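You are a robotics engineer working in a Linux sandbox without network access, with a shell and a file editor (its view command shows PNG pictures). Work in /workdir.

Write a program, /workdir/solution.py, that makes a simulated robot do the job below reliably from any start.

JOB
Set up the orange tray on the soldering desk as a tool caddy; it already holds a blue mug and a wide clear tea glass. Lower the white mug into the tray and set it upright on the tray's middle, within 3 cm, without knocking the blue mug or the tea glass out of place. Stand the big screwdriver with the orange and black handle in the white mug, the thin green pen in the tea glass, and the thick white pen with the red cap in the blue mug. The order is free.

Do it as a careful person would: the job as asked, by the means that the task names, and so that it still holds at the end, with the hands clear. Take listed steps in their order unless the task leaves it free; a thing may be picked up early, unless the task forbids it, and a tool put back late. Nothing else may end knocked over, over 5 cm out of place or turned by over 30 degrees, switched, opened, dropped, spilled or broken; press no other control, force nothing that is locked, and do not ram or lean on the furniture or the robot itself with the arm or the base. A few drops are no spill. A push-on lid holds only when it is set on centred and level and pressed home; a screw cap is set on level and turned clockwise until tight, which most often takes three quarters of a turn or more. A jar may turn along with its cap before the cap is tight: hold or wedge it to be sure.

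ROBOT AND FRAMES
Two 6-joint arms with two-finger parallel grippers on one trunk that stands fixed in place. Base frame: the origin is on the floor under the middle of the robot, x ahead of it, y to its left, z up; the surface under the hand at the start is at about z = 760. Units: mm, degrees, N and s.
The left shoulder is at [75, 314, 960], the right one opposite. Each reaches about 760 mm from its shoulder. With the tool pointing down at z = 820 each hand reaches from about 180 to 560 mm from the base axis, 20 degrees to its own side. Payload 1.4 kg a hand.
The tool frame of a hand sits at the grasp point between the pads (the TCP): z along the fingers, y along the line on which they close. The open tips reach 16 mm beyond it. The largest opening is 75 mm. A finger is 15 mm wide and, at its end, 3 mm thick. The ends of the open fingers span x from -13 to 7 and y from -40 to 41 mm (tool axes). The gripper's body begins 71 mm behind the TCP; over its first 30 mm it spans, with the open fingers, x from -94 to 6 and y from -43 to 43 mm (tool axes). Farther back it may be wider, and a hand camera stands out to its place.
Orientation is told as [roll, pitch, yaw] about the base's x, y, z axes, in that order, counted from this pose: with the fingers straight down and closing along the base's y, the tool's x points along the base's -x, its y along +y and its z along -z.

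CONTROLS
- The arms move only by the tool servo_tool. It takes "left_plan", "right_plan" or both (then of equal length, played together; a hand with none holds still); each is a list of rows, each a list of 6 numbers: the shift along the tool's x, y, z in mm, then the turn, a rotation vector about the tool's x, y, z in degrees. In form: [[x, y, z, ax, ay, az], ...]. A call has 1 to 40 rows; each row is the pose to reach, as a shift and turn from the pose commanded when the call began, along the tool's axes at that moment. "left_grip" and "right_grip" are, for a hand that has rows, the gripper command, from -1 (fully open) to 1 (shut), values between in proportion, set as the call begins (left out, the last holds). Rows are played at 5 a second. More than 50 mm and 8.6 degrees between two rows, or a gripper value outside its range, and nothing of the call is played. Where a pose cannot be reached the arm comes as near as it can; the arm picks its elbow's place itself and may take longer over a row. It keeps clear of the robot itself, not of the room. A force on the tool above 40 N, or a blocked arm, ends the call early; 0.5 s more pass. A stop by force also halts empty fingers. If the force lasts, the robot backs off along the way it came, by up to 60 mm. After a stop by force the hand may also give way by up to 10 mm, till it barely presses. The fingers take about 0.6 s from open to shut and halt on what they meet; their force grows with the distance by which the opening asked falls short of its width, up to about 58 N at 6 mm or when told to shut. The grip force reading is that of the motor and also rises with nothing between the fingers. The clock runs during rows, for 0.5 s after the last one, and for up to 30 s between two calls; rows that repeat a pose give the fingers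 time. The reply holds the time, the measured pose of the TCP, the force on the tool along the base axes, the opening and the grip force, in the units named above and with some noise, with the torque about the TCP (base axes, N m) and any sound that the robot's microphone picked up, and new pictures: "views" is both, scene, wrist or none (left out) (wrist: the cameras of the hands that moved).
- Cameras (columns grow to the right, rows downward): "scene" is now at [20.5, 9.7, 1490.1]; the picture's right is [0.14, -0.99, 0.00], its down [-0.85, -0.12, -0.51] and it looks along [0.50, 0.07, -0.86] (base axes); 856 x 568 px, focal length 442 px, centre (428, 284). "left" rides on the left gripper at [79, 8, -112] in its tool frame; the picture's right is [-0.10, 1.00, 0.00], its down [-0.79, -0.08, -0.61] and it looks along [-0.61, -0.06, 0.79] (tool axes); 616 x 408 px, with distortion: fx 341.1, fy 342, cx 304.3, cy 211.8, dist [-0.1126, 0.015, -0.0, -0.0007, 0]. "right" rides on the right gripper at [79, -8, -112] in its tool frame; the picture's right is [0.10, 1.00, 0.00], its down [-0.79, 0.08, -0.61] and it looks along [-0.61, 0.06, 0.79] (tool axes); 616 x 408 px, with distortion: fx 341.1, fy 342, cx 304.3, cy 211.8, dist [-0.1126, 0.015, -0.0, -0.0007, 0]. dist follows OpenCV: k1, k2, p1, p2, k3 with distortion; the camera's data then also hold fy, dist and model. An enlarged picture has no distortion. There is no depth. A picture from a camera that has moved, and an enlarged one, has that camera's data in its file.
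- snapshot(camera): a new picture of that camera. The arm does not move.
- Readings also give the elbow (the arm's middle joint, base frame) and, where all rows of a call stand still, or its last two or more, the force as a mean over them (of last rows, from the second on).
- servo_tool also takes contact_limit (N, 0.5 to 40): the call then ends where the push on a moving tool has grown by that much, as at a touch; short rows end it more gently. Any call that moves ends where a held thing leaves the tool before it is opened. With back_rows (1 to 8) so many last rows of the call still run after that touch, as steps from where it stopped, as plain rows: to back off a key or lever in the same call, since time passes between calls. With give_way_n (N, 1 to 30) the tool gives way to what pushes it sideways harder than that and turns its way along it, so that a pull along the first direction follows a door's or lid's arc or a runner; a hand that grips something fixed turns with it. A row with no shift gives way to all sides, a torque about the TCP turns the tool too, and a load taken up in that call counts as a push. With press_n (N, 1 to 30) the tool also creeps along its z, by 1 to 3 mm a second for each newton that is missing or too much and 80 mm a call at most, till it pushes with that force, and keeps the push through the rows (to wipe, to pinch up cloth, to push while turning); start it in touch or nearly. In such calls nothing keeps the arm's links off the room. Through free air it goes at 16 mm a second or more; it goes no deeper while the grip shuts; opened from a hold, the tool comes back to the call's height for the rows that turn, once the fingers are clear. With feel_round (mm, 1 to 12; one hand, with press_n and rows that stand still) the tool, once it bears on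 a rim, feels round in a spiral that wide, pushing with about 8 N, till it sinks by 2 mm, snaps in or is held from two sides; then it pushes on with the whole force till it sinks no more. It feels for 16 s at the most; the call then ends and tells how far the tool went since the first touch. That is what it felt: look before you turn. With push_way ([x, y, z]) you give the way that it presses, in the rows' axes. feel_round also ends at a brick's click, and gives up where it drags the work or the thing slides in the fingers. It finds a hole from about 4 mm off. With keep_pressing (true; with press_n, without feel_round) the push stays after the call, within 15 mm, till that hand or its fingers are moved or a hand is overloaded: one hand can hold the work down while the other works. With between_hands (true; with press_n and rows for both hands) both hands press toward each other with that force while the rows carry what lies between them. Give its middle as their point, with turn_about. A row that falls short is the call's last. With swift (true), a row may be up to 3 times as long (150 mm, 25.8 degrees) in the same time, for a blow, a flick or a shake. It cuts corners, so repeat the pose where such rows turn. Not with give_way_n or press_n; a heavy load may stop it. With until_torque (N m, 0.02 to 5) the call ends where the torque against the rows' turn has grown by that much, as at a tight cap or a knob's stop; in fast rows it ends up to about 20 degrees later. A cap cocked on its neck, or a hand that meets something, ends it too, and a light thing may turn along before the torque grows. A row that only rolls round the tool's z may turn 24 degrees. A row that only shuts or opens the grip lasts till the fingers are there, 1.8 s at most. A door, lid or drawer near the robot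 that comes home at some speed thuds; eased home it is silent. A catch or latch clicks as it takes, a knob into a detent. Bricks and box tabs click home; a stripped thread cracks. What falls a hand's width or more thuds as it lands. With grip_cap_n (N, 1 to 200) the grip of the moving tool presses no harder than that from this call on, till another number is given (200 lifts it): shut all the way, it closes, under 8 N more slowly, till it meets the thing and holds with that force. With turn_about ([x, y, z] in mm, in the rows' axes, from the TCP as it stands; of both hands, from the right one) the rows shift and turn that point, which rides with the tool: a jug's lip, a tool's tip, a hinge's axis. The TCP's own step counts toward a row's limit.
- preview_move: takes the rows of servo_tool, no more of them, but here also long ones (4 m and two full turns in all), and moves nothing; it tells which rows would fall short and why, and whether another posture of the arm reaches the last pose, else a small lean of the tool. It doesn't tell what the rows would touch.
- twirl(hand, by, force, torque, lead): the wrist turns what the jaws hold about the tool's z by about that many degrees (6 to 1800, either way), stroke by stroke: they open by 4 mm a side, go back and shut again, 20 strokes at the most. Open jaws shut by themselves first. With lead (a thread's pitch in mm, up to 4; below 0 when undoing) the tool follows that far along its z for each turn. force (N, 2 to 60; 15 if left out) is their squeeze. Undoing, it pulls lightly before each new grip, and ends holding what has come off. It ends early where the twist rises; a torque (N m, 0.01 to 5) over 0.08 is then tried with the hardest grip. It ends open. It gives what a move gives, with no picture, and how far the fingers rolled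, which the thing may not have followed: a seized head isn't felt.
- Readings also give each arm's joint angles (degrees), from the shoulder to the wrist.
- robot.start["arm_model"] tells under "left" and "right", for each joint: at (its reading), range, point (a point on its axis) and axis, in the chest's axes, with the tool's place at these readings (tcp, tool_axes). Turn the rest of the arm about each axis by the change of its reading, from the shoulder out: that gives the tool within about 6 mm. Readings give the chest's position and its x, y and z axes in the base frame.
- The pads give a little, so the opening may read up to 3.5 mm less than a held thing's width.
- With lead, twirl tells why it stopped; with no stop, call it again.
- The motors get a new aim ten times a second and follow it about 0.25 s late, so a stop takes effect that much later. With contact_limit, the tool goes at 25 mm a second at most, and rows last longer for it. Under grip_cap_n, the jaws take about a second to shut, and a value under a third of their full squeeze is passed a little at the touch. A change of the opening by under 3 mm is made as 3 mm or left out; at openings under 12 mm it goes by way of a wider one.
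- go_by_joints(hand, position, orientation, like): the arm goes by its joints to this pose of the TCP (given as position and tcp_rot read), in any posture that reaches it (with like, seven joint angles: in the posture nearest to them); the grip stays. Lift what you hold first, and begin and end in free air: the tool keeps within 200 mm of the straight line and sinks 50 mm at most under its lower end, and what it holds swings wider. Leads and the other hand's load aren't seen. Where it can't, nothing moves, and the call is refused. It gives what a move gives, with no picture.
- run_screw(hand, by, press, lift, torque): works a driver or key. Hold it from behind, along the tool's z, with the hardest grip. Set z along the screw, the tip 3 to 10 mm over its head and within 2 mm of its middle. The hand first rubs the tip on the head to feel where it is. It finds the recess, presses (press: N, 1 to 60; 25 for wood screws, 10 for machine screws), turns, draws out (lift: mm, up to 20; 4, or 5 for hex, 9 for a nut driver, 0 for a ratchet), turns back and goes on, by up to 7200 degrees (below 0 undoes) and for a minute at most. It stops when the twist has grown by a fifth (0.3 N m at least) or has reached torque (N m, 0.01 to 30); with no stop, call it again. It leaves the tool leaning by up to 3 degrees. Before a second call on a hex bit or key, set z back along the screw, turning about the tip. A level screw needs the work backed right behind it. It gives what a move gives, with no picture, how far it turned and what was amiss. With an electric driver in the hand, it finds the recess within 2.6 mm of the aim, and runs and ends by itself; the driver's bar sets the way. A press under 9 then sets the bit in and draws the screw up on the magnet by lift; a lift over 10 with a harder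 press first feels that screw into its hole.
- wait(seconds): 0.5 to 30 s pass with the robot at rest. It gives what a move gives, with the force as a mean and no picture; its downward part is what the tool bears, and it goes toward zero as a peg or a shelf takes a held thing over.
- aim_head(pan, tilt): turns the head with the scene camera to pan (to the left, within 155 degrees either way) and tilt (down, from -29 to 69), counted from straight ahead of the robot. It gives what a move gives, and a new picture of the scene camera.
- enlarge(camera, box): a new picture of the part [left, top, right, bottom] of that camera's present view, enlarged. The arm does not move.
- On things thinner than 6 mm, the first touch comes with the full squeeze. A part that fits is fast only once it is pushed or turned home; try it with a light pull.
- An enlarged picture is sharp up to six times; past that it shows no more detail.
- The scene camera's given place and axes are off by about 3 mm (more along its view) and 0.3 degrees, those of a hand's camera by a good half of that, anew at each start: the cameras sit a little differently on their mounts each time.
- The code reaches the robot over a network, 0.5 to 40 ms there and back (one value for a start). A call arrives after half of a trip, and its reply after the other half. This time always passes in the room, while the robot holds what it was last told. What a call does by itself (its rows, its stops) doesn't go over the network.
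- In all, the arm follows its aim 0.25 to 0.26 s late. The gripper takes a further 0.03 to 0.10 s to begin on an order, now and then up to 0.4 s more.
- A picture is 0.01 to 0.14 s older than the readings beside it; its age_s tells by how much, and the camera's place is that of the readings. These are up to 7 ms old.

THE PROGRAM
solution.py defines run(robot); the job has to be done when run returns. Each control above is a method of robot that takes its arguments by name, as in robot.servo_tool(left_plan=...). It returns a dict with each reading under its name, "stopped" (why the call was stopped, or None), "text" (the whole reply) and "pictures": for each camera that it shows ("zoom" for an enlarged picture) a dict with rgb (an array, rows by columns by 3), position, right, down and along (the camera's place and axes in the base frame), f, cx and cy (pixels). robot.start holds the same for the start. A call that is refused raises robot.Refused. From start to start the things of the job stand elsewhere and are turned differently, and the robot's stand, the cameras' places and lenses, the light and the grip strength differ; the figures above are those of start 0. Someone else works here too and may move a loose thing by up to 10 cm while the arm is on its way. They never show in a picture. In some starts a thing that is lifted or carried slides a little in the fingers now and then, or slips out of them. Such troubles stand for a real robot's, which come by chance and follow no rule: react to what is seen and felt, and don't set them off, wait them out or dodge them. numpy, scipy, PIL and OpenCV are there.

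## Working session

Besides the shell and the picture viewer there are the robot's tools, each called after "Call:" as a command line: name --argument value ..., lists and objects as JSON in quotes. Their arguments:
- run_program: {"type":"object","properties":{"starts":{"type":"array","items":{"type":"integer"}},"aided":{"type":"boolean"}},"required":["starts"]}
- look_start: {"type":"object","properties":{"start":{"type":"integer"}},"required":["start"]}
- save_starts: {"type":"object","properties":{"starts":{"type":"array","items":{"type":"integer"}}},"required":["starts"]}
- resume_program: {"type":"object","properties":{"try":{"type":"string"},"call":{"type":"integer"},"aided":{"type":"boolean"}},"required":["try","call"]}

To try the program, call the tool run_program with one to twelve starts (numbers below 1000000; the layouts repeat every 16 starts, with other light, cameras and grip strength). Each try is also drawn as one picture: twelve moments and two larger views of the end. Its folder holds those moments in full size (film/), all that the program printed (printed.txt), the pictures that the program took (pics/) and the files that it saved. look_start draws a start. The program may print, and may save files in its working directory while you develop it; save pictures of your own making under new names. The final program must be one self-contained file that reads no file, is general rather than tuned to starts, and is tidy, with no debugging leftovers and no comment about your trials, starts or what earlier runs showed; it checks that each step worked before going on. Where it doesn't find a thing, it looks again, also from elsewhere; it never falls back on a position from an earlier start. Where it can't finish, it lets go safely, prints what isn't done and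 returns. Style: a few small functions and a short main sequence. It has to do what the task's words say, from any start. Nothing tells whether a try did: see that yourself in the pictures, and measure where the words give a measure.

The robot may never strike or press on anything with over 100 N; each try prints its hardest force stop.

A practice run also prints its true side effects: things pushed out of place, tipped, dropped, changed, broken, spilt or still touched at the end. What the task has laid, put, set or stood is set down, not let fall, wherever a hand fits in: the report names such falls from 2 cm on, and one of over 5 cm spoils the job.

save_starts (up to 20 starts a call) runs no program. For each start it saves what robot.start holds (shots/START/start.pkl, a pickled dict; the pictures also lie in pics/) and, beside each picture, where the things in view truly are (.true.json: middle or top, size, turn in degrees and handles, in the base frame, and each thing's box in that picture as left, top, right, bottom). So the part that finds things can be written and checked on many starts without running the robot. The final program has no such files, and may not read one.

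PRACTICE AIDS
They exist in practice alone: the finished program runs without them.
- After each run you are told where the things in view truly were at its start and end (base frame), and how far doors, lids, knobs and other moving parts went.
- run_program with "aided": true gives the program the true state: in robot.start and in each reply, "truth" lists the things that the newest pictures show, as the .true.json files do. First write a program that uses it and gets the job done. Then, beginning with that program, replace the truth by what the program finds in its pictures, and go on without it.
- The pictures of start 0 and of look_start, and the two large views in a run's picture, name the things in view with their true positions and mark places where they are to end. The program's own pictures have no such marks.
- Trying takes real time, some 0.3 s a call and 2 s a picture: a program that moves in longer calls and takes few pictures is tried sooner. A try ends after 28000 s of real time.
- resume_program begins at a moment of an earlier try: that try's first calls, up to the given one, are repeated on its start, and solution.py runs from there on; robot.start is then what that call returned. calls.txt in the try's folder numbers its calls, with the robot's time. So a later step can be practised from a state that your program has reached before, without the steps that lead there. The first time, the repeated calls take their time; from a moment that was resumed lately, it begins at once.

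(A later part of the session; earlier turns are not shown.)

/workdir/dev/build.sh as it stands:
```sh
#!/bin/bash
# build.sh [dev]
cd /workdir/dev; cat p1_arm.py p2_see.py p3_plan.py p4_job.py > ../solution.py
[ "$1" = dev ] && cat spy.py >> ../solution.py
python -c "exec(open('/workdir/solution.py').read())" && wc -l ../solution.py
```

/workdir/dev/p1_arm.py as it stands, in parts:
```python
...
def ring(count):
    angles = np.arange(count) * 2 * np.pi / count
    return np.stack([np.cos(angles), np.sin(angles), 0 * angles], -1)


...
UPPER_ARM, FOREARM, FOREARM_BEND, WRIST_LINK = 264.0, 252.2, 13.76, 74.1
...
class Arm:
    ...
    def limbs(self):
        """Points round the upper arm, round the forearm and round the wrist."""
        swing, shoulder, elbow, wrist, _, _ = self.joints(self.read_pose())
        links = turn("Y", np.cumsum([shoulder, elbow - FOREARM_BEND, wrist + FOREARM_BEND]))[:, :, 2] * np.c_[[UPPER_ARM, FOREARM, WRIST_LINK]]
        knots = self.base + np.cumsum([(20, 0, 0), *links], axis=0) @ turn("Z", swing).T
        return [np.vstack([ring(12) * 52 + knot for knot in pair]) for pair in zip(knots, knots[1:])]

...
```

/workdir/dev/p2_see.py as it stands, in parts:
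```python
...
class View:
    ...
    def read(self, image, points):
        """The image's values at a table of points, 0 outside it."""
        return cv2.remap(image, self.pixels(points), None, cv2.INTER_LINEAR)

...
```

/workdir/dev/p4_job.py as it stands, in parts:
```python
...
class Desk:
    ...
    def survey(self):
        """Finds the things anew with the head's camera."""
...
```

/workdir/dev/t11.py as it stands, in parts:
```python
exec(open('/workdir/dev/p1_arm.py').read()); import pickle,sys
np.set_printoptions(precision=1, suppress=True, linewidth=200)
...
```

View /workdir/pics/a.png

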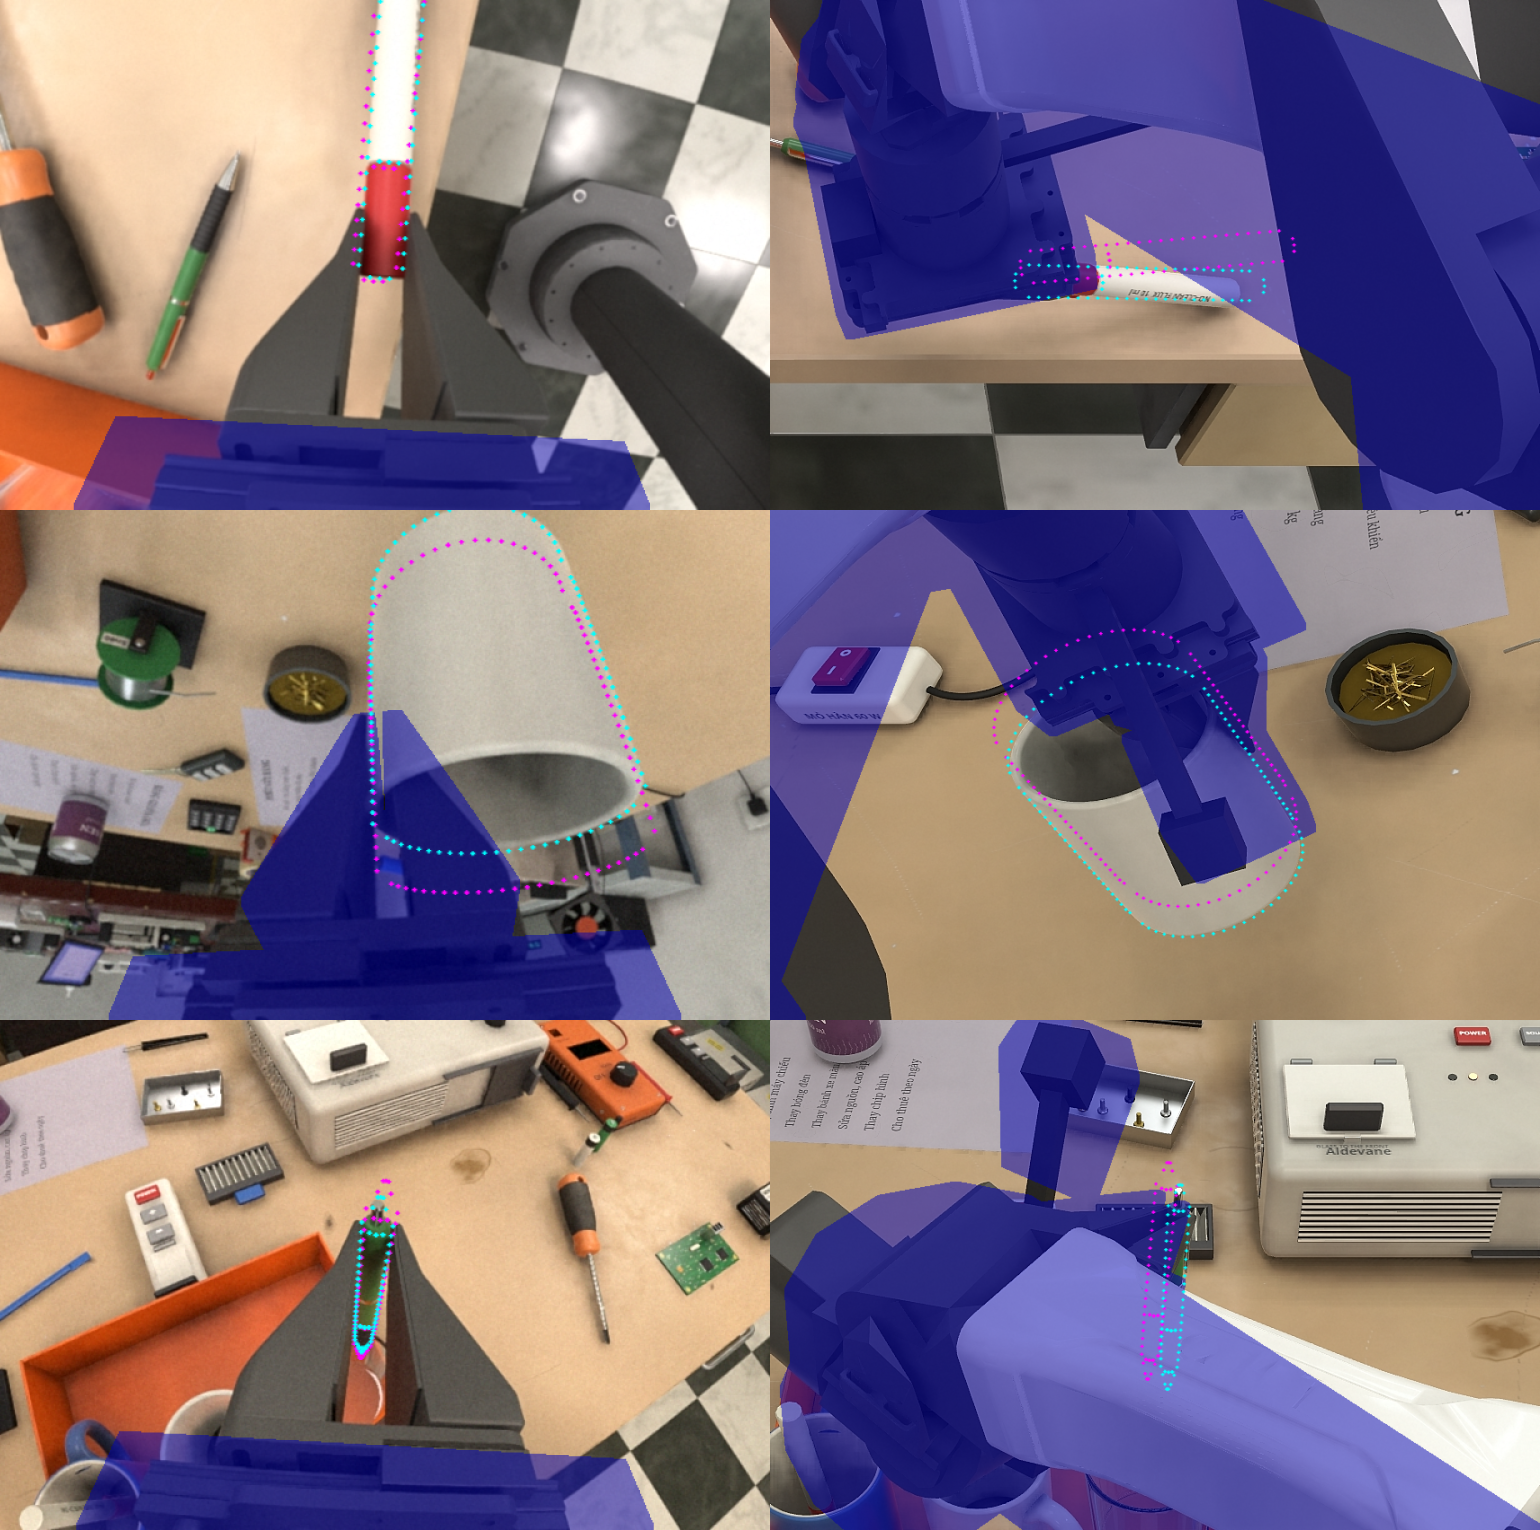

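```bash
cd /workdir/dev; python - <<'E'
def sub(f, a, b):
    s=open(f).read(); assert s.count(a)==1,(f,a,s.count(a)); open(f,'w').write(s.replace(a,b))
f='p1_arm.py'
sub(f,'''        """Points round the upper arm, round the forearm and round the wrist."""''','''        """Points round each link: the upper arm, the elbow's crank, the forearm and the wrist."""''')
sub(f,'''np.cumsum([shoulder, elbow - FOREARM_BEND, wrist + FOREARM_BEND]))[:, :, 2] * np.c_[[UPPER_ARM, FOREARM, WRIST_LINK]]''',
'''np.cumsum([shoulder, elbow - 90, 90, wrist]))[:, :, 2] * np.c_[[UPPER_ARM, 60, 245, WRIST_LINK]]''')
sub(f,'ring(12) * 52 + knot','ring(12) * 45 + knot')
E
OPENBLAS_NUM_THREADS=1 python t20.py '018*' 12:142 11:72 12:22 12:170; python -c "
import cv2; im=cv2.imread('/workdir/pics/a.png')[:,770:]; import numpy as np
cv2.imwrite('/workdir/pics/a.png',cv2.resize(np.hstack([im[:1020],im[1020:]]),None,fx=.7,fy=.7))"
```

```text
018_start11 72 white pen 31 in hand [  3.1   1.7   1.1  -0.7 -15.9  -0.2] shift [-5.   3.  -3.3] err [ 9. -1. -9.] old [ 9.  0. -9.]
018_start12 22 white mug 16 in hand [ 9.4  0.5 11.5 -1.2  0.5  0.6] shift [-2.8  2.3 -0.8] err [-7.  6.  4.] old [-7.  6.  4.]
018_start12 142 green pen 6 in hand [-4.8 -0.8 -0.1  0.2  3.4 -0.7] shift [-4.7 -8.3 -3.6] err [ 1.  1. -5.] old [-26.   8. -23.]
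018_start12 170 screwdriver 7 in hand [ 0.1 -0.4  0.  -0.  -2.5 -0.7] shift [ 3.1 -4.7  1.3] err [-6. -1.  1.] old [-6. -1.  2.]
mean/median err new, old [ 8.4 16.1] [ 7.9 11.4] 4
```

View /workdir/pics/a.png

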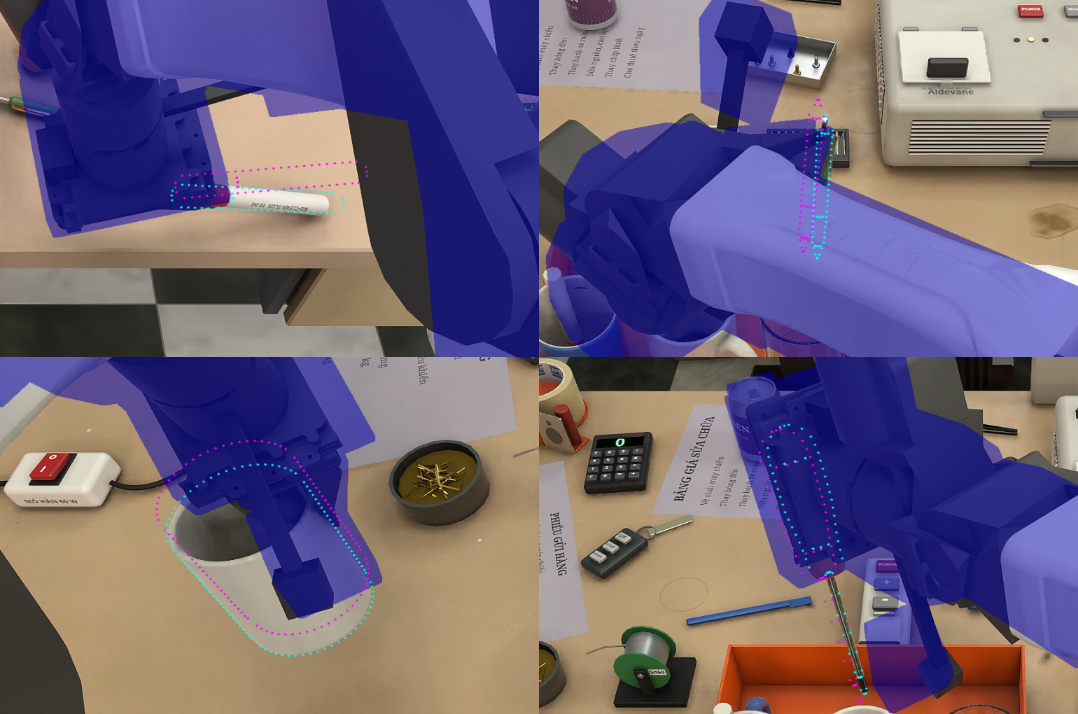

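```bash
cd /workdir/dev; ./build.sh dev; cd ..; rm -f trace.txt
```

```text
1054 ../solution.py
```

Call:
run_program --starts '[12,13,14,15]' --aided true

```text
start 12: the program ran to its end; ended at 351 s after 149 calls; force stops 0; side effects: none; picture: runs/019_start12/film.png
truly, at the start (base frame, mm): mug middle [495.0, 458.0, 807.0], turned 0.0 degrees; dispatch tray top [495.0, 101.0, 763.0], turned -90.0 degrees; pen middle [570.0, -104.0, 765.0], turned -9.0 degrees; tea glass middle [504.0, 2.0, 809.0], turned -90.0 degrees; cross screwdriver middle [516.0, -306.0, 775.0], turned 155.0 degrees; flux pen middle [390.0, -130.0, 767.0], turned 136.0 degrees; mug middle [513.0, 198.0, 810.0], turned 0.0 degrees; cracked ballast board middle [450.0, -450.0, 772.0], turned -90.0 degrees; rechargeable cell middle [630.0, -390.0, 785.0], turned -90.0 degrees; desk spares drawer middle [488.0, -500.0, 659.0], slid to 0.0 (shut 0.0, open 312.0); new lamp module middle [450.0, -600.0, 790.0], turned -90.0 degrees; white projector lens shutter middle [742.0, -346.0, 815.0], slid to 0.0 (shut 0.0, open 66.0); brass wool pot middle [645.0, 450.0, 769.0], turned -90.0 degrees; black meter probe middle [735.0, -450.0, 767.0], turned 0.0 degrees; white projector focus dial middle [800.0, -340.0, 868.0], turned to 0.0 degrees (shut 0.0, open 120.0); soldering iron power switch middle [650.0, 760.0, 788.0], turned to -7.0 degrees (shut -7.0, open 7.0)
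truly, at the end (base frame, mm): mug middle [490.0, 87.0, 810.0], turned -129.0 degrees; pen middle [495.0, 11.0, 831.0], turned -62.0 degrees; tea glass middle [504.0, 2.0, 809.0], turned -90.0 degrees; cross screwdriver middle [530.0, 116.0, 864.0], turned -146.0 degrees; flux pen middle [505.0, 206.0, 834.0], turned -160.0 degrees; mug middle [513.0, 198.0, 810.0], turned 0.0 degrees; new lamp module middle [450.0, -600.0, 790.0], turned -90.0 degrees; cracked ballast board middle [450.0, -450.0, 772.0], turned -90.0 degrees; desk spares drawer middle [488.0, -500.0, 659.0], slid to 0.0 (shut 0.0, open 312.0)
truly, parts that move: desk spares drawer slides from 0 (shut) to 312 (open) mm: 0 at the start, 0 to 0 on the way, 0 at the end; white projector lens shutter slides from 0 (shut) to 66 (open) mm: 0 at the start, 0 to 0 on the way, 0 at the end; white projector focus dial turns from 0 (shut) to 120 (open) degrees: 0 at the start, 0 to 0 on the way, 0 at the end; soldering iron power switch turns from -7 (shut) to 7 (open) degrees: -7 at the start, -7 to -7 on the way, -7 at the end; air conditioner remote battery lid turns from 0 (shut) to 105 (open) degrees: -0 at the start, -0 to -0 on the way, -0 at the end; solder spool reel turns from 0 (shut) to 360 (open) degrees: 0 at the start, 0 to 0 on the way, 0 at the end; air conditioner remote down button slides from 0 (shut) to 3 (open) mm: -0 at the start, -0 to -0 on the way, -0 at the end; shutter key fob down button slides from 0 (shut) to 3 (open) mm: -0 at the start, -0 to -0 on the way, -0 at the end
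Setback: stopped in row 10 (right hand): the held thing left the tool; the commanded pose is now the measured one
Not in place: nothing

start 13: the program ran to its end; ended at 335 s after 146 calls; force stops 0; side effects: none; picture: runs/019_start13/film.png
truly, at the start (base frame, mm): mug middle [467.0, 282.0, 807.0], turned 0.0 degrees; dispatch tray top [445.0, 51.0, 763.0], turned -90.0 degrees; pen middle [441.0, -255.0, 765.0], turned 88.0 degrees; tea glass middle [454.0, -48.0, 809.0], turned -90.0 degrees; cross screwdriver middle [505.0, -220.0, 775.0], turned 84.0 degrees; flux pen middle [340.0, -313.0, 767.0], turned 78.0 degrees; mug middle [463.0, 148.0, 810.0], turned 0.0 degrees; solder spool reel middle [595.0, 275.0, 800.0], turned to 0.0 degrees (shut 0.0, open 360.0); solder spool middle [595.0, 285.0, 790.0], turned -90.0 degrees; cracked ballast board middle [400.0, -500.0, 772.0], turned -90.0 degrees; brass wool pot middle [595.0, 400.0, 769.0], turned -90.0 degrees; dispatch tray middle [445.0, 51.0, 790.0], turned -90.0 degrees; flat rechargeable cell middle [590.0, -480.0, 785.0], turned -90.0 degrees; white projector lens shutter middle [692.0, -396.0, 815.0], slid to 0.0 (shut 0.0, open 66.0); pry stick middle [694.0, 196.0, 763.0], turned -75.0 degrees; desk spares drawer middle [438.0, -550.0, 659.0], slid to 0.0 (shut 0.0, open 312.0)
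truly, at the end (base frame, mm): mug middle [445.0, 38.0, 810.0], turned -42.0 degrees; dispatch tray top [445.0, 51.0, 763.0], turned -90.0 degrees; pen middle [455.0, -35.0, 832.0], turned 75.0 degrees; tea glass middle [454.0, -48.0, 809.0], turned -90.0 degrees; cross screwdriver middle [432.0, 67.0, 859.0], turned -95.0 degrees; flux pen middle [446.0, 153.0, 834.0], turned 17.0 degrees; mug middle [463.0, 148.0, 810.0], turned 0.0 degrees; cracked ballast board middle [400.0, -500.0, 772.0], turned -90.0 degrees; new lamp module middle [400.0, -650.0, 790.0], turned -90.0 degrees; desk spares drawer middle [438.0, -550.0, 659.0], slid to 0.0 (shut 0.0, open 312.0); rechargeable cell middle [580.0, -440.0, 785.0], turned -90.0 degrees; flat rechargeable cell middle [590.0, -480.0, 785.0], turned -90.0 degrees; brass wool pot middle [595.0, 400.0, 769.0], turned -90.0 degrees
truly, parts that move: solder spool reel turns from 0 (shut) to 360 (open) degrees: 0 at the start, 0 to 0 on the way, 0 at the end; white projector lens shutter slides from 0 (shut) to 66 (open) mm: 0 at the start, 0 to 0 on the way, 0 at the end; desk spares drawer slides from 0 (shut) to 312 (open) mm: 0 at the start, 0 to 0 on the way, 0 at the end; white projector focus dial turns from 0 (shut) to 120 (open) degrees: 0 at the start, 0 to 0 on the way, 0 at the end; multimeter range dial turns from 0 (shut) to 120 (open) degrees: 0 at the start, 0 to 0 on the way, 0 at the end; white projector lamp cover turns from 0 (shut) to 105 (open) degrees: -0 at the start, -0 to -0 on the way, -0 at the end; air conditioner remote battery lid turns from 0 (shut) to 105 (open) degrees: -0 at the start, -0 to -0 on the way, -0 at the end; air conditioner remote down button slides from 0 (shut) to 3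 (open) mm: -0 at the start, -0 to -0 on the way, -0 at the end
Setback: the fingers missed the green pen
Not in place: nothing

start 14: the program ran to its end; ended at 301 s after 128 calls; force stops 0; side effects: none; picture: runs/019_start14/film.png
truly, at the start (base frame, mm): mug middle [396.0, 204.0, 807.0], turned 0.0 degrees; dispatch tray top [495.0, 1.0, 763.0], turned -90.0 degrees; pen middle [488.0, -254.0, 765.0], turned 95.0 degrees; tea glass middle [504.0, -98.0, 809.0], turned -90.0 degrees; cross screwdriver middle [598.0, -308.0, 775.0], turned 52.0 degrees; flux pen middle [411.0, -382.0, 767.0], turned -28.0 degrees; mug middle [513.0, 98.0, 810.0], turned 0.0 degrees; solder spool reel middle [645.0, 225.0, 800.0], turned to 0.0 degrees (shut 0.0, open 360.0); brass wool pot middle [645.0, 350.0, 769.0], turned -90.0 degrees; solder spool middle [645.0, 235.0, 790.0], turned -90.0 degrees; cracked ballast board middle [450.0, -550.0, 772.0], turned -90.0 degrees; rechargeable cell middle [630.0, -490.0, 785.0], turned -90.0 degrees; dispatch tray middle [495.0, 1.0, 790.0], turned -90.0 degrees; flat rechargeable cell middle [640.0, -530.0, 785.0], turned -90.0 degrees; white projector lens shutter middle [742.0, -446.0, 815.0], slid to 0.0 (shut 0.0, open 66.0); desk spares drawer middle [488.0, -600.0, 659.0], slid to 0.0 (shut 0.0, open 312.0)
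truly, at the end (base frame, mm): mug middle [503.0, 7.0, 810.0], turned 22.0 degrees; pen middle [499.0, -86.0, 831.0], turned -89.0 degrees; tea glass middle [504.0, -98.0, 809.0], turned -90.0 degrees; cross screwdriver middle [519.0, 4.0, 864.0], turned 177.0 degrees; flux pen middle [511.0, 109.0, 833.0], turned 34.0 degrees; mug middle [513.0, 98.0, 810.0], turned 0.0 degrees; cracked ballast board middle [450.0, -550.0, 772.0], turned -90.0 degrees; new lamp module middle [450.0, -700.0, 790.0], turned -90.0 degrees; desk spares drawer middle [488.0, -600.0, 659.0], slid to 0.0 (shut 0.0, open 312.0)
truly, parts that move: solder spool reel turns from 0 (shut) to 360 (open) degrees: 0 at the start, 0 to 0 on the way, 0 at the end; white projector lens shutter slides from 0 (shut) to 66 (open) mm: 0 at the start, 0 to 0 on the way, 0 at the end; desk spares drawer slides from 0 (shut) to 312 (open) mm: 0 at the start, 0 to 0 on the way, 0 at the end; air conditioner remote battery lid turns from 0 (shut) to 105 (open) degrees: -0 at the start, -0 to -0 on the way, -0 at the end; white projector lamp cover turns from 0 (shut) to 105 (open) degrees: -0 at the start, -0 to -0 on the way, -0 at the end; white projector focus dial turns from 0 (shut) to 120 (open) degrees: 0 at the start, 0 to 0 on the way, 0 at the end; air conditioner remote down button slides from 0 (shut) to 3 (open) mm: -0 at the start, -0 to -0 on the way, -0 at the end; air conditioner remote up button slides from 0 (shut) to 3 (open) mm: -0 at the start, -0 to -0 on the way, -0 at the end
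Not in place: nothing

start 15: the program ran to its end; ended at 303 s after 129 calls; force stops 0; side effects: none; picture: runs/019_start15/film.png
truly, at the start (base frame, mm): mug middle [422.0, 219.0, 807.0], turned 0.0 degrees; dispatch tray top [495.0, 1.0, 763.0], turned -90.0 degrees; pen middle [485.0, -301.0, 765.0], turned -104.0 degrees; tea glass middle [504.0, -98.0, 809.0], turned -90.0 degrees; cross screwdriver middle [584.0, -359.0, 775.0], turned -99.0 degrees; flux pen middle [399.0, -232.0, 767.0], turned -108.0 degrees; mug middle [513.0, 98.0, 810.0], turned 0.0 degrees; solder spool reel middle [645.0, 225.0, 800.0], turned to 0.0 degrees (shut 0.0, open 360.0); brass wool pot middle [645.0, 350.0, 769.0], turned -90.0 degrees; cracked ballast board middle [450.0, -550.0, 772.0], turned -90.0 degrees; solder spool middle [645.0, 235.0, 790.0], turned -90.0 degrees; rechargeable cell middle [630.0, -490.0, 785.0], turned -90.0 degrees; dispatch tray middle [495.0, 1.0, 790.0], turned -90.0 degrees; flat rechargeable cell middle [640.0, -530.0, 785.0], turned -90.0 degrees; white projector lens shutter middle [742.0, -446.0, 815.0], slid to 0.0 (shut 0.0, open 66.0); desk spares drawer middle [488.0, -600.0, 659.0], slid to 0.0 (shut 0.0, open 312.0)
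truly, at the end (base frame, mm): mug middle [502.0, 8.0, 810.0], turned 30.0 degrees; pen middle [508.0, -86.0, 832.0], turned 61.0 degrees; tea glass middle [504.0, -98.0, 809.0], turned -90.0 degrees; cross screwdriver middle [518.0, 7.0, 864.0], turned -160.0 degrees; flux pen middle [498.0, 101.0, 834.0], turned 16.0 degrees; mug middle [513.0, 98.0, 810.0], turned 0.0 degrees; cracked ballast board middle [450.0, -550.0, 772.0], turned -90.0 degrees; new lamp module middle [450.0, -700.0, 790.0], turned -90.0 degrees; desk spares drawer middle [488.0, -600.0, 659.0], slid to 0.0 (shut 0.0, open 312.0)
truly, parts that move: solder spool reel turns from 0 (shut) to 360 (open) degrees: 0 at the start, 0 to 0 on the way, 0 at the end; white projector lens shutter slides from 0 (shut) to 66 (open) mm: 0 at the start, 0 to 0 on the way, 0 at the end; desk spares drawer slides from 0 (shut) to 312 (open) mm: 0 at the start, 0 to 0 on the way, 0 at the end; air conditioner remote battery lid turns from 0 (shut) to 105 (open) degrees: -0 at the start, -0 to -0 on the way, -0 at the end; white projector lamp cover turns from 0 (shut) to 105 (open) degrees: -0 at the start, -0 to -0 on the way, -0 at the end; white projector focus dial turns from 0 (shut) to 120 (open) degrees: 0 at the start, 0 to 0 on the way, 0 at the end; air conditioner remote down button slides from 0 (shut) to 3 (open) mm: -0 at the start, -0 to -0 on the way, -0 at the end; air conditioner remote up button slides from 0 (shut) to 3 (open) mm: -0 at the start, -0 to -0 on the way, -0 at the end
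Not in place: nothing
```

```bash
cd /workdir; cat > dev/tr.sh <<'E'
#!/bin/bash
# tr.sh run pattern before after
sed -E 's/survey.*front [0-9]+ tra[^|]*\|gla[^|]*\|bmug[^|]*\|/survey /' /workdir/runs/$1/trace.txt | grep -B${3:-8} -A${4:-3} "$2" | cut -c1-190
E
chmod +x dev/tr.sh; dev/tr.sh 019_start13 missed 8 3; echo; dev/tr.sh 019_start12 "TAKE white mug" 0 10;  dev/tr.sh 019_start12 "STOPPED" 4 4; grep -h "SHORT\|settle" runs/01[789]*/trace.txt | cut -c1-150 | head -20
```

```text
[63 t144] LET GO joints [ 45.  43.  85.  -4.  16. -10.] [462. 152. 882.] tilt 58
[71 t159] survey wmug [448,49,810] -44 m0.78|wpen [478,161,827] -162 m0.36|gpen [454,-261,765] -92 m0.89|scr [518,-255,772] -97 m0.59
[71 t159] TAKE green pen right joints [-17.  47.  94.  45.  23.  74.] grip [ 12.  -0. 120.] [-91.   0. -41.]
[74 t172] sight green pen  shift [3.8 4.8 0. ] turn 0.1 m0.91 dz -6.0
[76 t174] sight green pen  shift [5.4 7.4 0. ] turn -0.4 m0.93 dz -6.2
[78 t180] lower -> 16 off [ 2.8 -0.4] rot [-0.9  1.8 -0.5] z 824 [798, 797] F [4.2, 5.8]
[79 t180] sight green pen  shift [  6.2   4.8 -15.9] turn 0.4 m0.91 dz -21.5
[80 t183] shut -> 0.0
[80 t183] Setback: the fingers missed the green pen
[86 t193] survey  front 305 tra [456,53,775] 0 m0.35|wpen [479,161,827] -162 m0.35|gla [466,-49,809] 0 m0.86|bmug [460,151,810] 0 m0.45|wmug [448,49,810] -44 m0.78|gpen [454,-262,765] -92 m0
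[86 t193] TAKE green pen right joints [ 20.  46.  89.  47.  -6. -68.] grip [12.  0. 30.] [-99.   0.  10.]
[89 t210] sight green pen  shift [3.5 3.3 0. ] turn 0.1 m0.83 dz -5.2

[10 t26] TAKE white mug left joints [ 14.  35.  97.  25.   9. -19.] grip [ 17. -32.  60.] [ 35.  24. -91.]
[13 t32] sight white mug  shift [  7.4 -16.5  -0. ] turn 0.0 m0.60 dz -3.3
[15 t36] sight white mug  shift [ 12.6 -14.7  -0. ] turn 0.0 m0.61 dz -7.2
[19 t43] shut -> 7.0
[22 t48] hold white mug 8 in hand [ 5.6  0.7  1.8 -2.1  1.4  0.4] shift [  9.  -13.   -5.4] 0.58/0.7 0.69/0.6 w 7.0 err [-6.  8.  3.]
[25 t57] hold white mug 7 in hand [-2.3  0.5  0.4  1.2  4.9 -0. ] shift [ 1.8 -7.9  0.2] 0.24/0.7 0.58/0.5 w 7.0 err [-0.  2.  0.]
[31 t74] lower -> 2 off [0.5 0.3] rot [-0.9 -0.2  0.9] z 942 [902, 853, 840, 840] F [-0.4, -1.5, 1.6, 1.9]
[31 t74] LET GO joints [-18.  45.  78.  55. -31.  86.] [471. 111. 828.] tilt 31
[39 t89] survey wmug [504,97,810] -132 m1.00|wpen [394,-129,768] 136 m0.79|gpen [568,-102,765] 171 m0.86|scr [547,-318,772] -26 m0.76
[41 t103] calibrate right [ 0.1 -0.9  2.3 -2.9  1.1  1.5] err [ 0.   7.5 -1.7] ['0.40', '0.82', '0.41']
[41 t103] TAKE white pen right joints [ 9. 55. 77. 59. 14. 52.] grip [10.  0. 14.] [-95.   0.  31.]
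[49 t122] lower -> -3 off [0.4 0.3] rot [-0.3  0.3  1.1] z 826 [789, 777, 777] F [2.1, 3.9, 6.1]
[50 t123] sight white pen  shift [ 9.1 -4.4  2.7] turn -0.7 m0.70 dz -7.3
[51 t126] shut -> 13.8
[54 t129] hold white pen 4 in hand [-1.  -1.  -0.2  0.6 -1.  -0.7] shift [ 9.  -5.4  2.8] 0.47/0.6 0.85/0.8 w 13.8 err [-6. -0. -1.]
[55 t132] STOPPED stopped in row 10 (right hand): the held thing left the tool; the commanded pose is now the measured one
[55 t132] Setback: stopped in row 10 (right hand): the held thing left the tool; the commanded pose is now the measured one
[60 t140] survey wmug [504,97,810] -132 m1.00|wpen [476,-141,768] 84 m0.82|gpen [568,-102,765] 171 m0.87|scr [547,-318,772] -25 m0.76
[60 t140] TAKE white pen right joints [  2.  41. 104.  29.  17.  99.] grip [11. -1. 13.] [-95.   7.  31.]
[63 t153] sight white pen  shift [ 7.8 -9.7  0. ] turn 0.5 m0.81 dz -6.6
[20 t42] settle None 3 [5.2 1.5 3.5]
```

View /workdir/runs/019_start12/film.png

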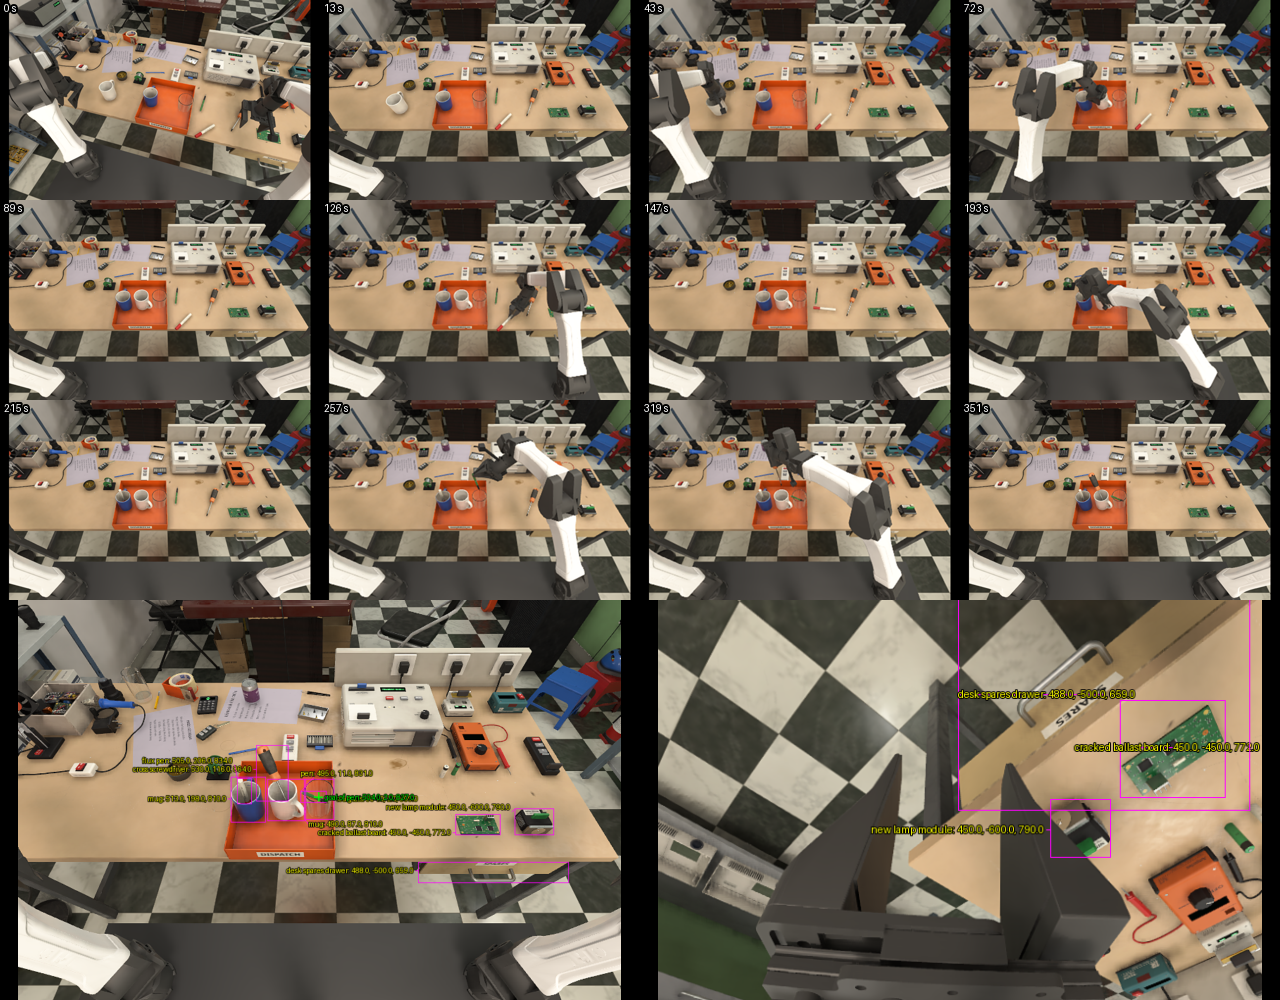

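```bash
cd /workdir; wc -l dev/p*.py dev/spy.py; cat dev/p1_arm.py
```

```text
  201 dev/p1_arm.py
  315 dev/p2_see.py
  133 dev/p3_plan.py
  301 dev/p4_job.py
  104 dev/spy.py
 1054 total
"""Sets up the orange tray as a tool caddy.  Units are mm and degrees; poses are 4x4 matrices in the base frame."""
import cv2
import numpy as np
from numpy.linalg import inv, norm
from scipy.spatial import cKDTree
from scipy.spatial.transform import Rotation

UP = np.array([0.0, 0.0, 1.0])
DESK = 760.0


class Setback(Exception):
    """A step did not work; the hand lets go safely and the step is begun anew."""


# ---------------------------------------------------------------- geometry

def turn(axes, *degrees):
    """Rotation matrices from one angle, or array of angles, for each axis."""
    angles = np.stack(np.broadcast_arrays(*degrees), -1)
    return Rotation.from_euler(axes, angles.reshape(-1, len(axes)), degrees=True).as_matrix().reshape(angles.shape[:-1] + (3, 3))


def pose(rot=np.eye(3), at=(0, 0, 0)):
    rot, at = np.asarray(rot), np.asarray(at)
    out = np.zeros(np.broadcast_shapes(rot.shape[:-2], at.shape[:-1]) + (4, 4))
    out[..., :3, :3], out[..., :3, 3], out[..., 3, 3] = rot, at, 1
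    return out


def to_pose(row):
    """The pose of [shift, rotation vector]."""
    return pose(Rotation.from_rotvec(row[..., 3:], degrees=True).as_matrix(), row[..., :3])


def to_row(matrix):
    return np.concatenate([matrix[..., :3, 3], Rotation.from_matrix(matrix[..., :3, :3]).as_rotvec(degrees=True)], -1)


def moved(matrix, points):
    return points @ np.swapaxes(matrix[..., :3, :3], -1, -2) + matrix[..., None, :3, 3]


def raised(matrix, height):
    return pose(at=height * UP) @ matrix


def unit(vectors):
    return vectors / np.maximum(norm(vectors, axis=-1, keepdims=True), 1e-9)


def heading_of(vector):
    return np.degrees(np.arctan2(vector[1], vector[0]))


def ring(count):
    angles = np.arange(count) * 2 * np.pi / count
    return np.stack([np.cos(angles), np.sin(angles), 0 * angles], -1)


def every(*choices):
    """All combinations of the choices, as one flat array for each."""
    return [each.ravel() for each in np.meshgrid(*choices)]


def hand_pose(at, heading, tilt):
    """Fingers down, then tilted outward along the heading."""
    return pose(turn("ZY", heading, -tilt) @ np.diag([-1.0, 1.0, -1.0]), at)


# ---------------------------------------------------------------- the arms

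JOINT_RANGE = np.array([(-100, 100), (-88, 118), (26, 175), (-88, 88), (-88, 88), (-118, 118)])
UPPER_ARM, FOREARM, FOREARM_BEND, WRIST_LINK = 264.0, 252.2, 13.76, 74.1
WRIST_TO_TOOL = pose(turn("Y", 90), (166.3, 0, -44.0))


class Arm:
    """One arm.  Poses given and returned are true ones: the joints stand self.offsets off their readings,
    and at its present work the hand stands a further self.shift off."""

    def __init__(self, robot, side):
        self.robot, self.side, self.reading = robot, side, robot.start
        self.sign = 1 if side == "left" else -1
        self.base = np.array(robot.start["chest position"]) + (60, 300 * self.sign, 0)
        self.offsets, self.shift = np.zeros(6), np.zeros(3)
        self.command = self.read_pose()

    def joints(self, hands):
        wrist = hands @ inv(WRIST_TO_TOOL)
        x, y, z = (wrist[..., :3, 3] - self.base).T
        swing = np.degrees(np.arctan2(y, x))
        pitch, side, roll = Rotation.from_matrix(turn("Z", -swing) @ wrist[..., :3, :3]).as_euler("YZX").T
        out, up = np.hypot(x, y) - 20 - WRIST_LINK * np.cos(pitch), z + WRIST_LINK * np.sin(pitch)
        bend = np.arccos(np.clip((out ** 2 + up ** 2 - UPPER_ARM ** 2 - FOREARM ** 2) / (2 * UPPER_ARM * FOREARM), -1, 1))
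        shoulder = np.degrees(np.arctan2(out, up) - np.arctan2(FOREARM * np.sin(bend), UPPER_ARM + FOREARM * np.cos(bend)))
        elbow = np.degrees(bend) + FOREARM_BEND
        return np.stack([swing, shoulder, elbow, np.degrees(pitch) + 90 - shoulder - elbow,
                         np.degrees(side), np.degrees(roll)], -1)

    def hands(self, angles):
        swing, shoulder, elbow, wrist, side, roll = angles.T
        pitch = shoulder + elbow + wrist - 90
        lean = np.radians([shoulder, shoulder + elbow - FOREARM_BEND, pitch + 90]).T
        links = (UPPER_ARM, FOREARM, WRIST_LINK)
        at = np.stack([20 + np.sin(lean) @ links, 0 * swing, np.cos(lean) @ links], -1)
        return pose(turn("Z", swing), self.base) @ pose(turn("YZX", pitch, side, roll), at) @ WRIST_TO_TOOL

    def angles_for(self, hands):
        """The joints' readings with which the hand truly stands at these poses."""
        return self.joints(pose(at=-self.shift) @ hands) - self.offsets

    def hands_at(self, angles):
        return pose(at=self.shift) @ self.hands(angles + self.offsets)

    def margin(self, hands):
        """By how many degrees the joints stay inside their ranges.  The elbow's last degrees give little reach, and count less."""
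        angles = self.angles_for(hands)
        return np.minimum((angles - JOINT_RANGE[:, 0]) * (1, 1, 0.4, 1, 1, 1), JOINT_RANGE[:, 1] - angles).min(-1)

    def within_reach(self, hand):
        """The pose, drawn toward the shoulder as far as is needed to reach it."""
        hands = pose(at=np.arange(0, 200, 3)[:, None] * unit((self.base - hand[:3, 3]) * (1, 1, 0))) @ hand
        return hands[np.minimum(self.margin(hands), 3).argmax()]

    def read_pose(self):
        return pose(turn("xyz", *self.reading[self.side + "_tcp_rot"]) @ np.diag([-1.0, 1.0, -1.0]),
                    self.reading[self.side + "_position"])

    @property
    def hand(self):
        return self.hands_at(self.joints(self.read_pose()))

    @property
    def opening(self):
        return self.reading[self.side + "_width"]

    def limbs(self):
        """Points round each link: the upper arm, the elbow's crank, the forearm and the wrist."""
        swing, shoulder, elbow, wrist, _, _ = self.joints(self.read_pose())
        links = turn("Y", np.cumsum([shoulder, elbow - 90, 90, wrist]))[:, :, 2] * np.c_[[UPPER_ARM, 60, 245, WRIST_LINK]]
        knots = self.base + np.cumsum([(20, 0, 0), *links], axis=0) @ turn("Z", swing).T
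        return [np.vstack([ring(12) * 45 + knot for knot in pair]) for pair in zip(knots, knots[1:])]

    def lag(self):
        return to_row(inv(self.command) @ self.read_pose())

    def play(self, commands, **options):
        for first in range(0, len(commands), 40):
            part = np.array(commands[first:first + 40])
            plan = {self.side + "_plan": to_row(inv(self.command) @ part).round(3).tolist()}
            self.reading = self.robot.servo_tool(**plan, **options)
            self.command = pose(part[-1, :3, :3], self.read_pose()[:3, 3]) if "press_n" in options else part[-1]
            if self.reading["stopped"] or norm(self.lag()[:3]) > 70:
                self.command = self.read_pose()
                raise Setback(self.reading["stopped"] or "the arm fell short")

    def steps_to(self, goal, step=12):
        """Commands that lead straight to a pose nearby, counted from where the hand has come to rest."""
        row = to_row(inv(self.read_pose()) @ self.hands(self.angles_for(goal)))
        count = int(max(norm(row[:3]) / step, norm(row[3:]) / 4)) + 1
        return list(self.command @ to_pose(row * np.linspace(0, 1, count + 1)[1:, None]))

    def settle(self, goal, **options):
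        """Glides to the goal and makes up for what the soft joints leave undone; the height matters least."""
        for _ in range(3):
            self.play(self.steps_to(goal), **options)
            if norm((self.hand - goal)[:3, 3] * (1, 1, 0.4)) < 4:
                break

    def lower(self, goal, way=UP):
        """Creeps down a line through the goal till the hand bears on something; returns how far above the goal it ends."""
        height = (self.hand - goal)[2, 3]
        for _ in range(6):
            steps = self.steps_to(pose(self.hand[:3, :3], goal[:3, 3] + height * way / way[2]))
            steps += steps[-1:] * int(np.clip(height / 4, 8, 16))
            self.play(steps, press_n=2, push_way=(-way @ self.command[:3, :3]).tolist())
            before, height = height, (self.hand - goal)[2, 3]
            if before - height < 5 or height < -25:
                break
        return height

    def lift(self, height):
        """Rises gently; the shoulder, which sticks the most, begins alone, so that the hand is not dragged sideways."""
        start = self.hands_at(self.joints(self.command) - np.outer((1.5, 3), (0, 1, 0, 0, 0, 0)))
        way = [*start, *(self.within_reach(raised(start[1], each)) for each in np.arange(6, height, 7))]
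        self.play(self.hands(self.angles_for(np.array(way))))

    def set_opening(self, width, rise=0):
        self.play([raised(self.command, rise)] * (7 if width == 0 else 3), **{self.side + "_grip": 1 - min(width, 75) / 37.5})

    def sweep(self, goal, bow):
        """The joints' readings along an eased move; the shoulder leans back by bow on the way, which lifts the hand."""
        start, end = self.joints(self.command), self.angles_for(goal)
        for count in range(4, 120, 2):
            share = 0.5 - 0.5 * np.cos(np.linspace(0, np.pi, count + 1))[:, None]
            angles = start + share * (end - start) - np.minimum(1, 1.5 * np.sin(np.pi * share)) * (0, bow, 0, 0, 0, 0)
            steps = to_row(inv(self.hands(angles[:-1])) @ self.hands(angles[1:]))
            if norm(steps[:, :3], axis=1).max() < 35 and norm(steps[:, 3:], axis=1).max() < 6.5:
                break
        return angles[1:]
```

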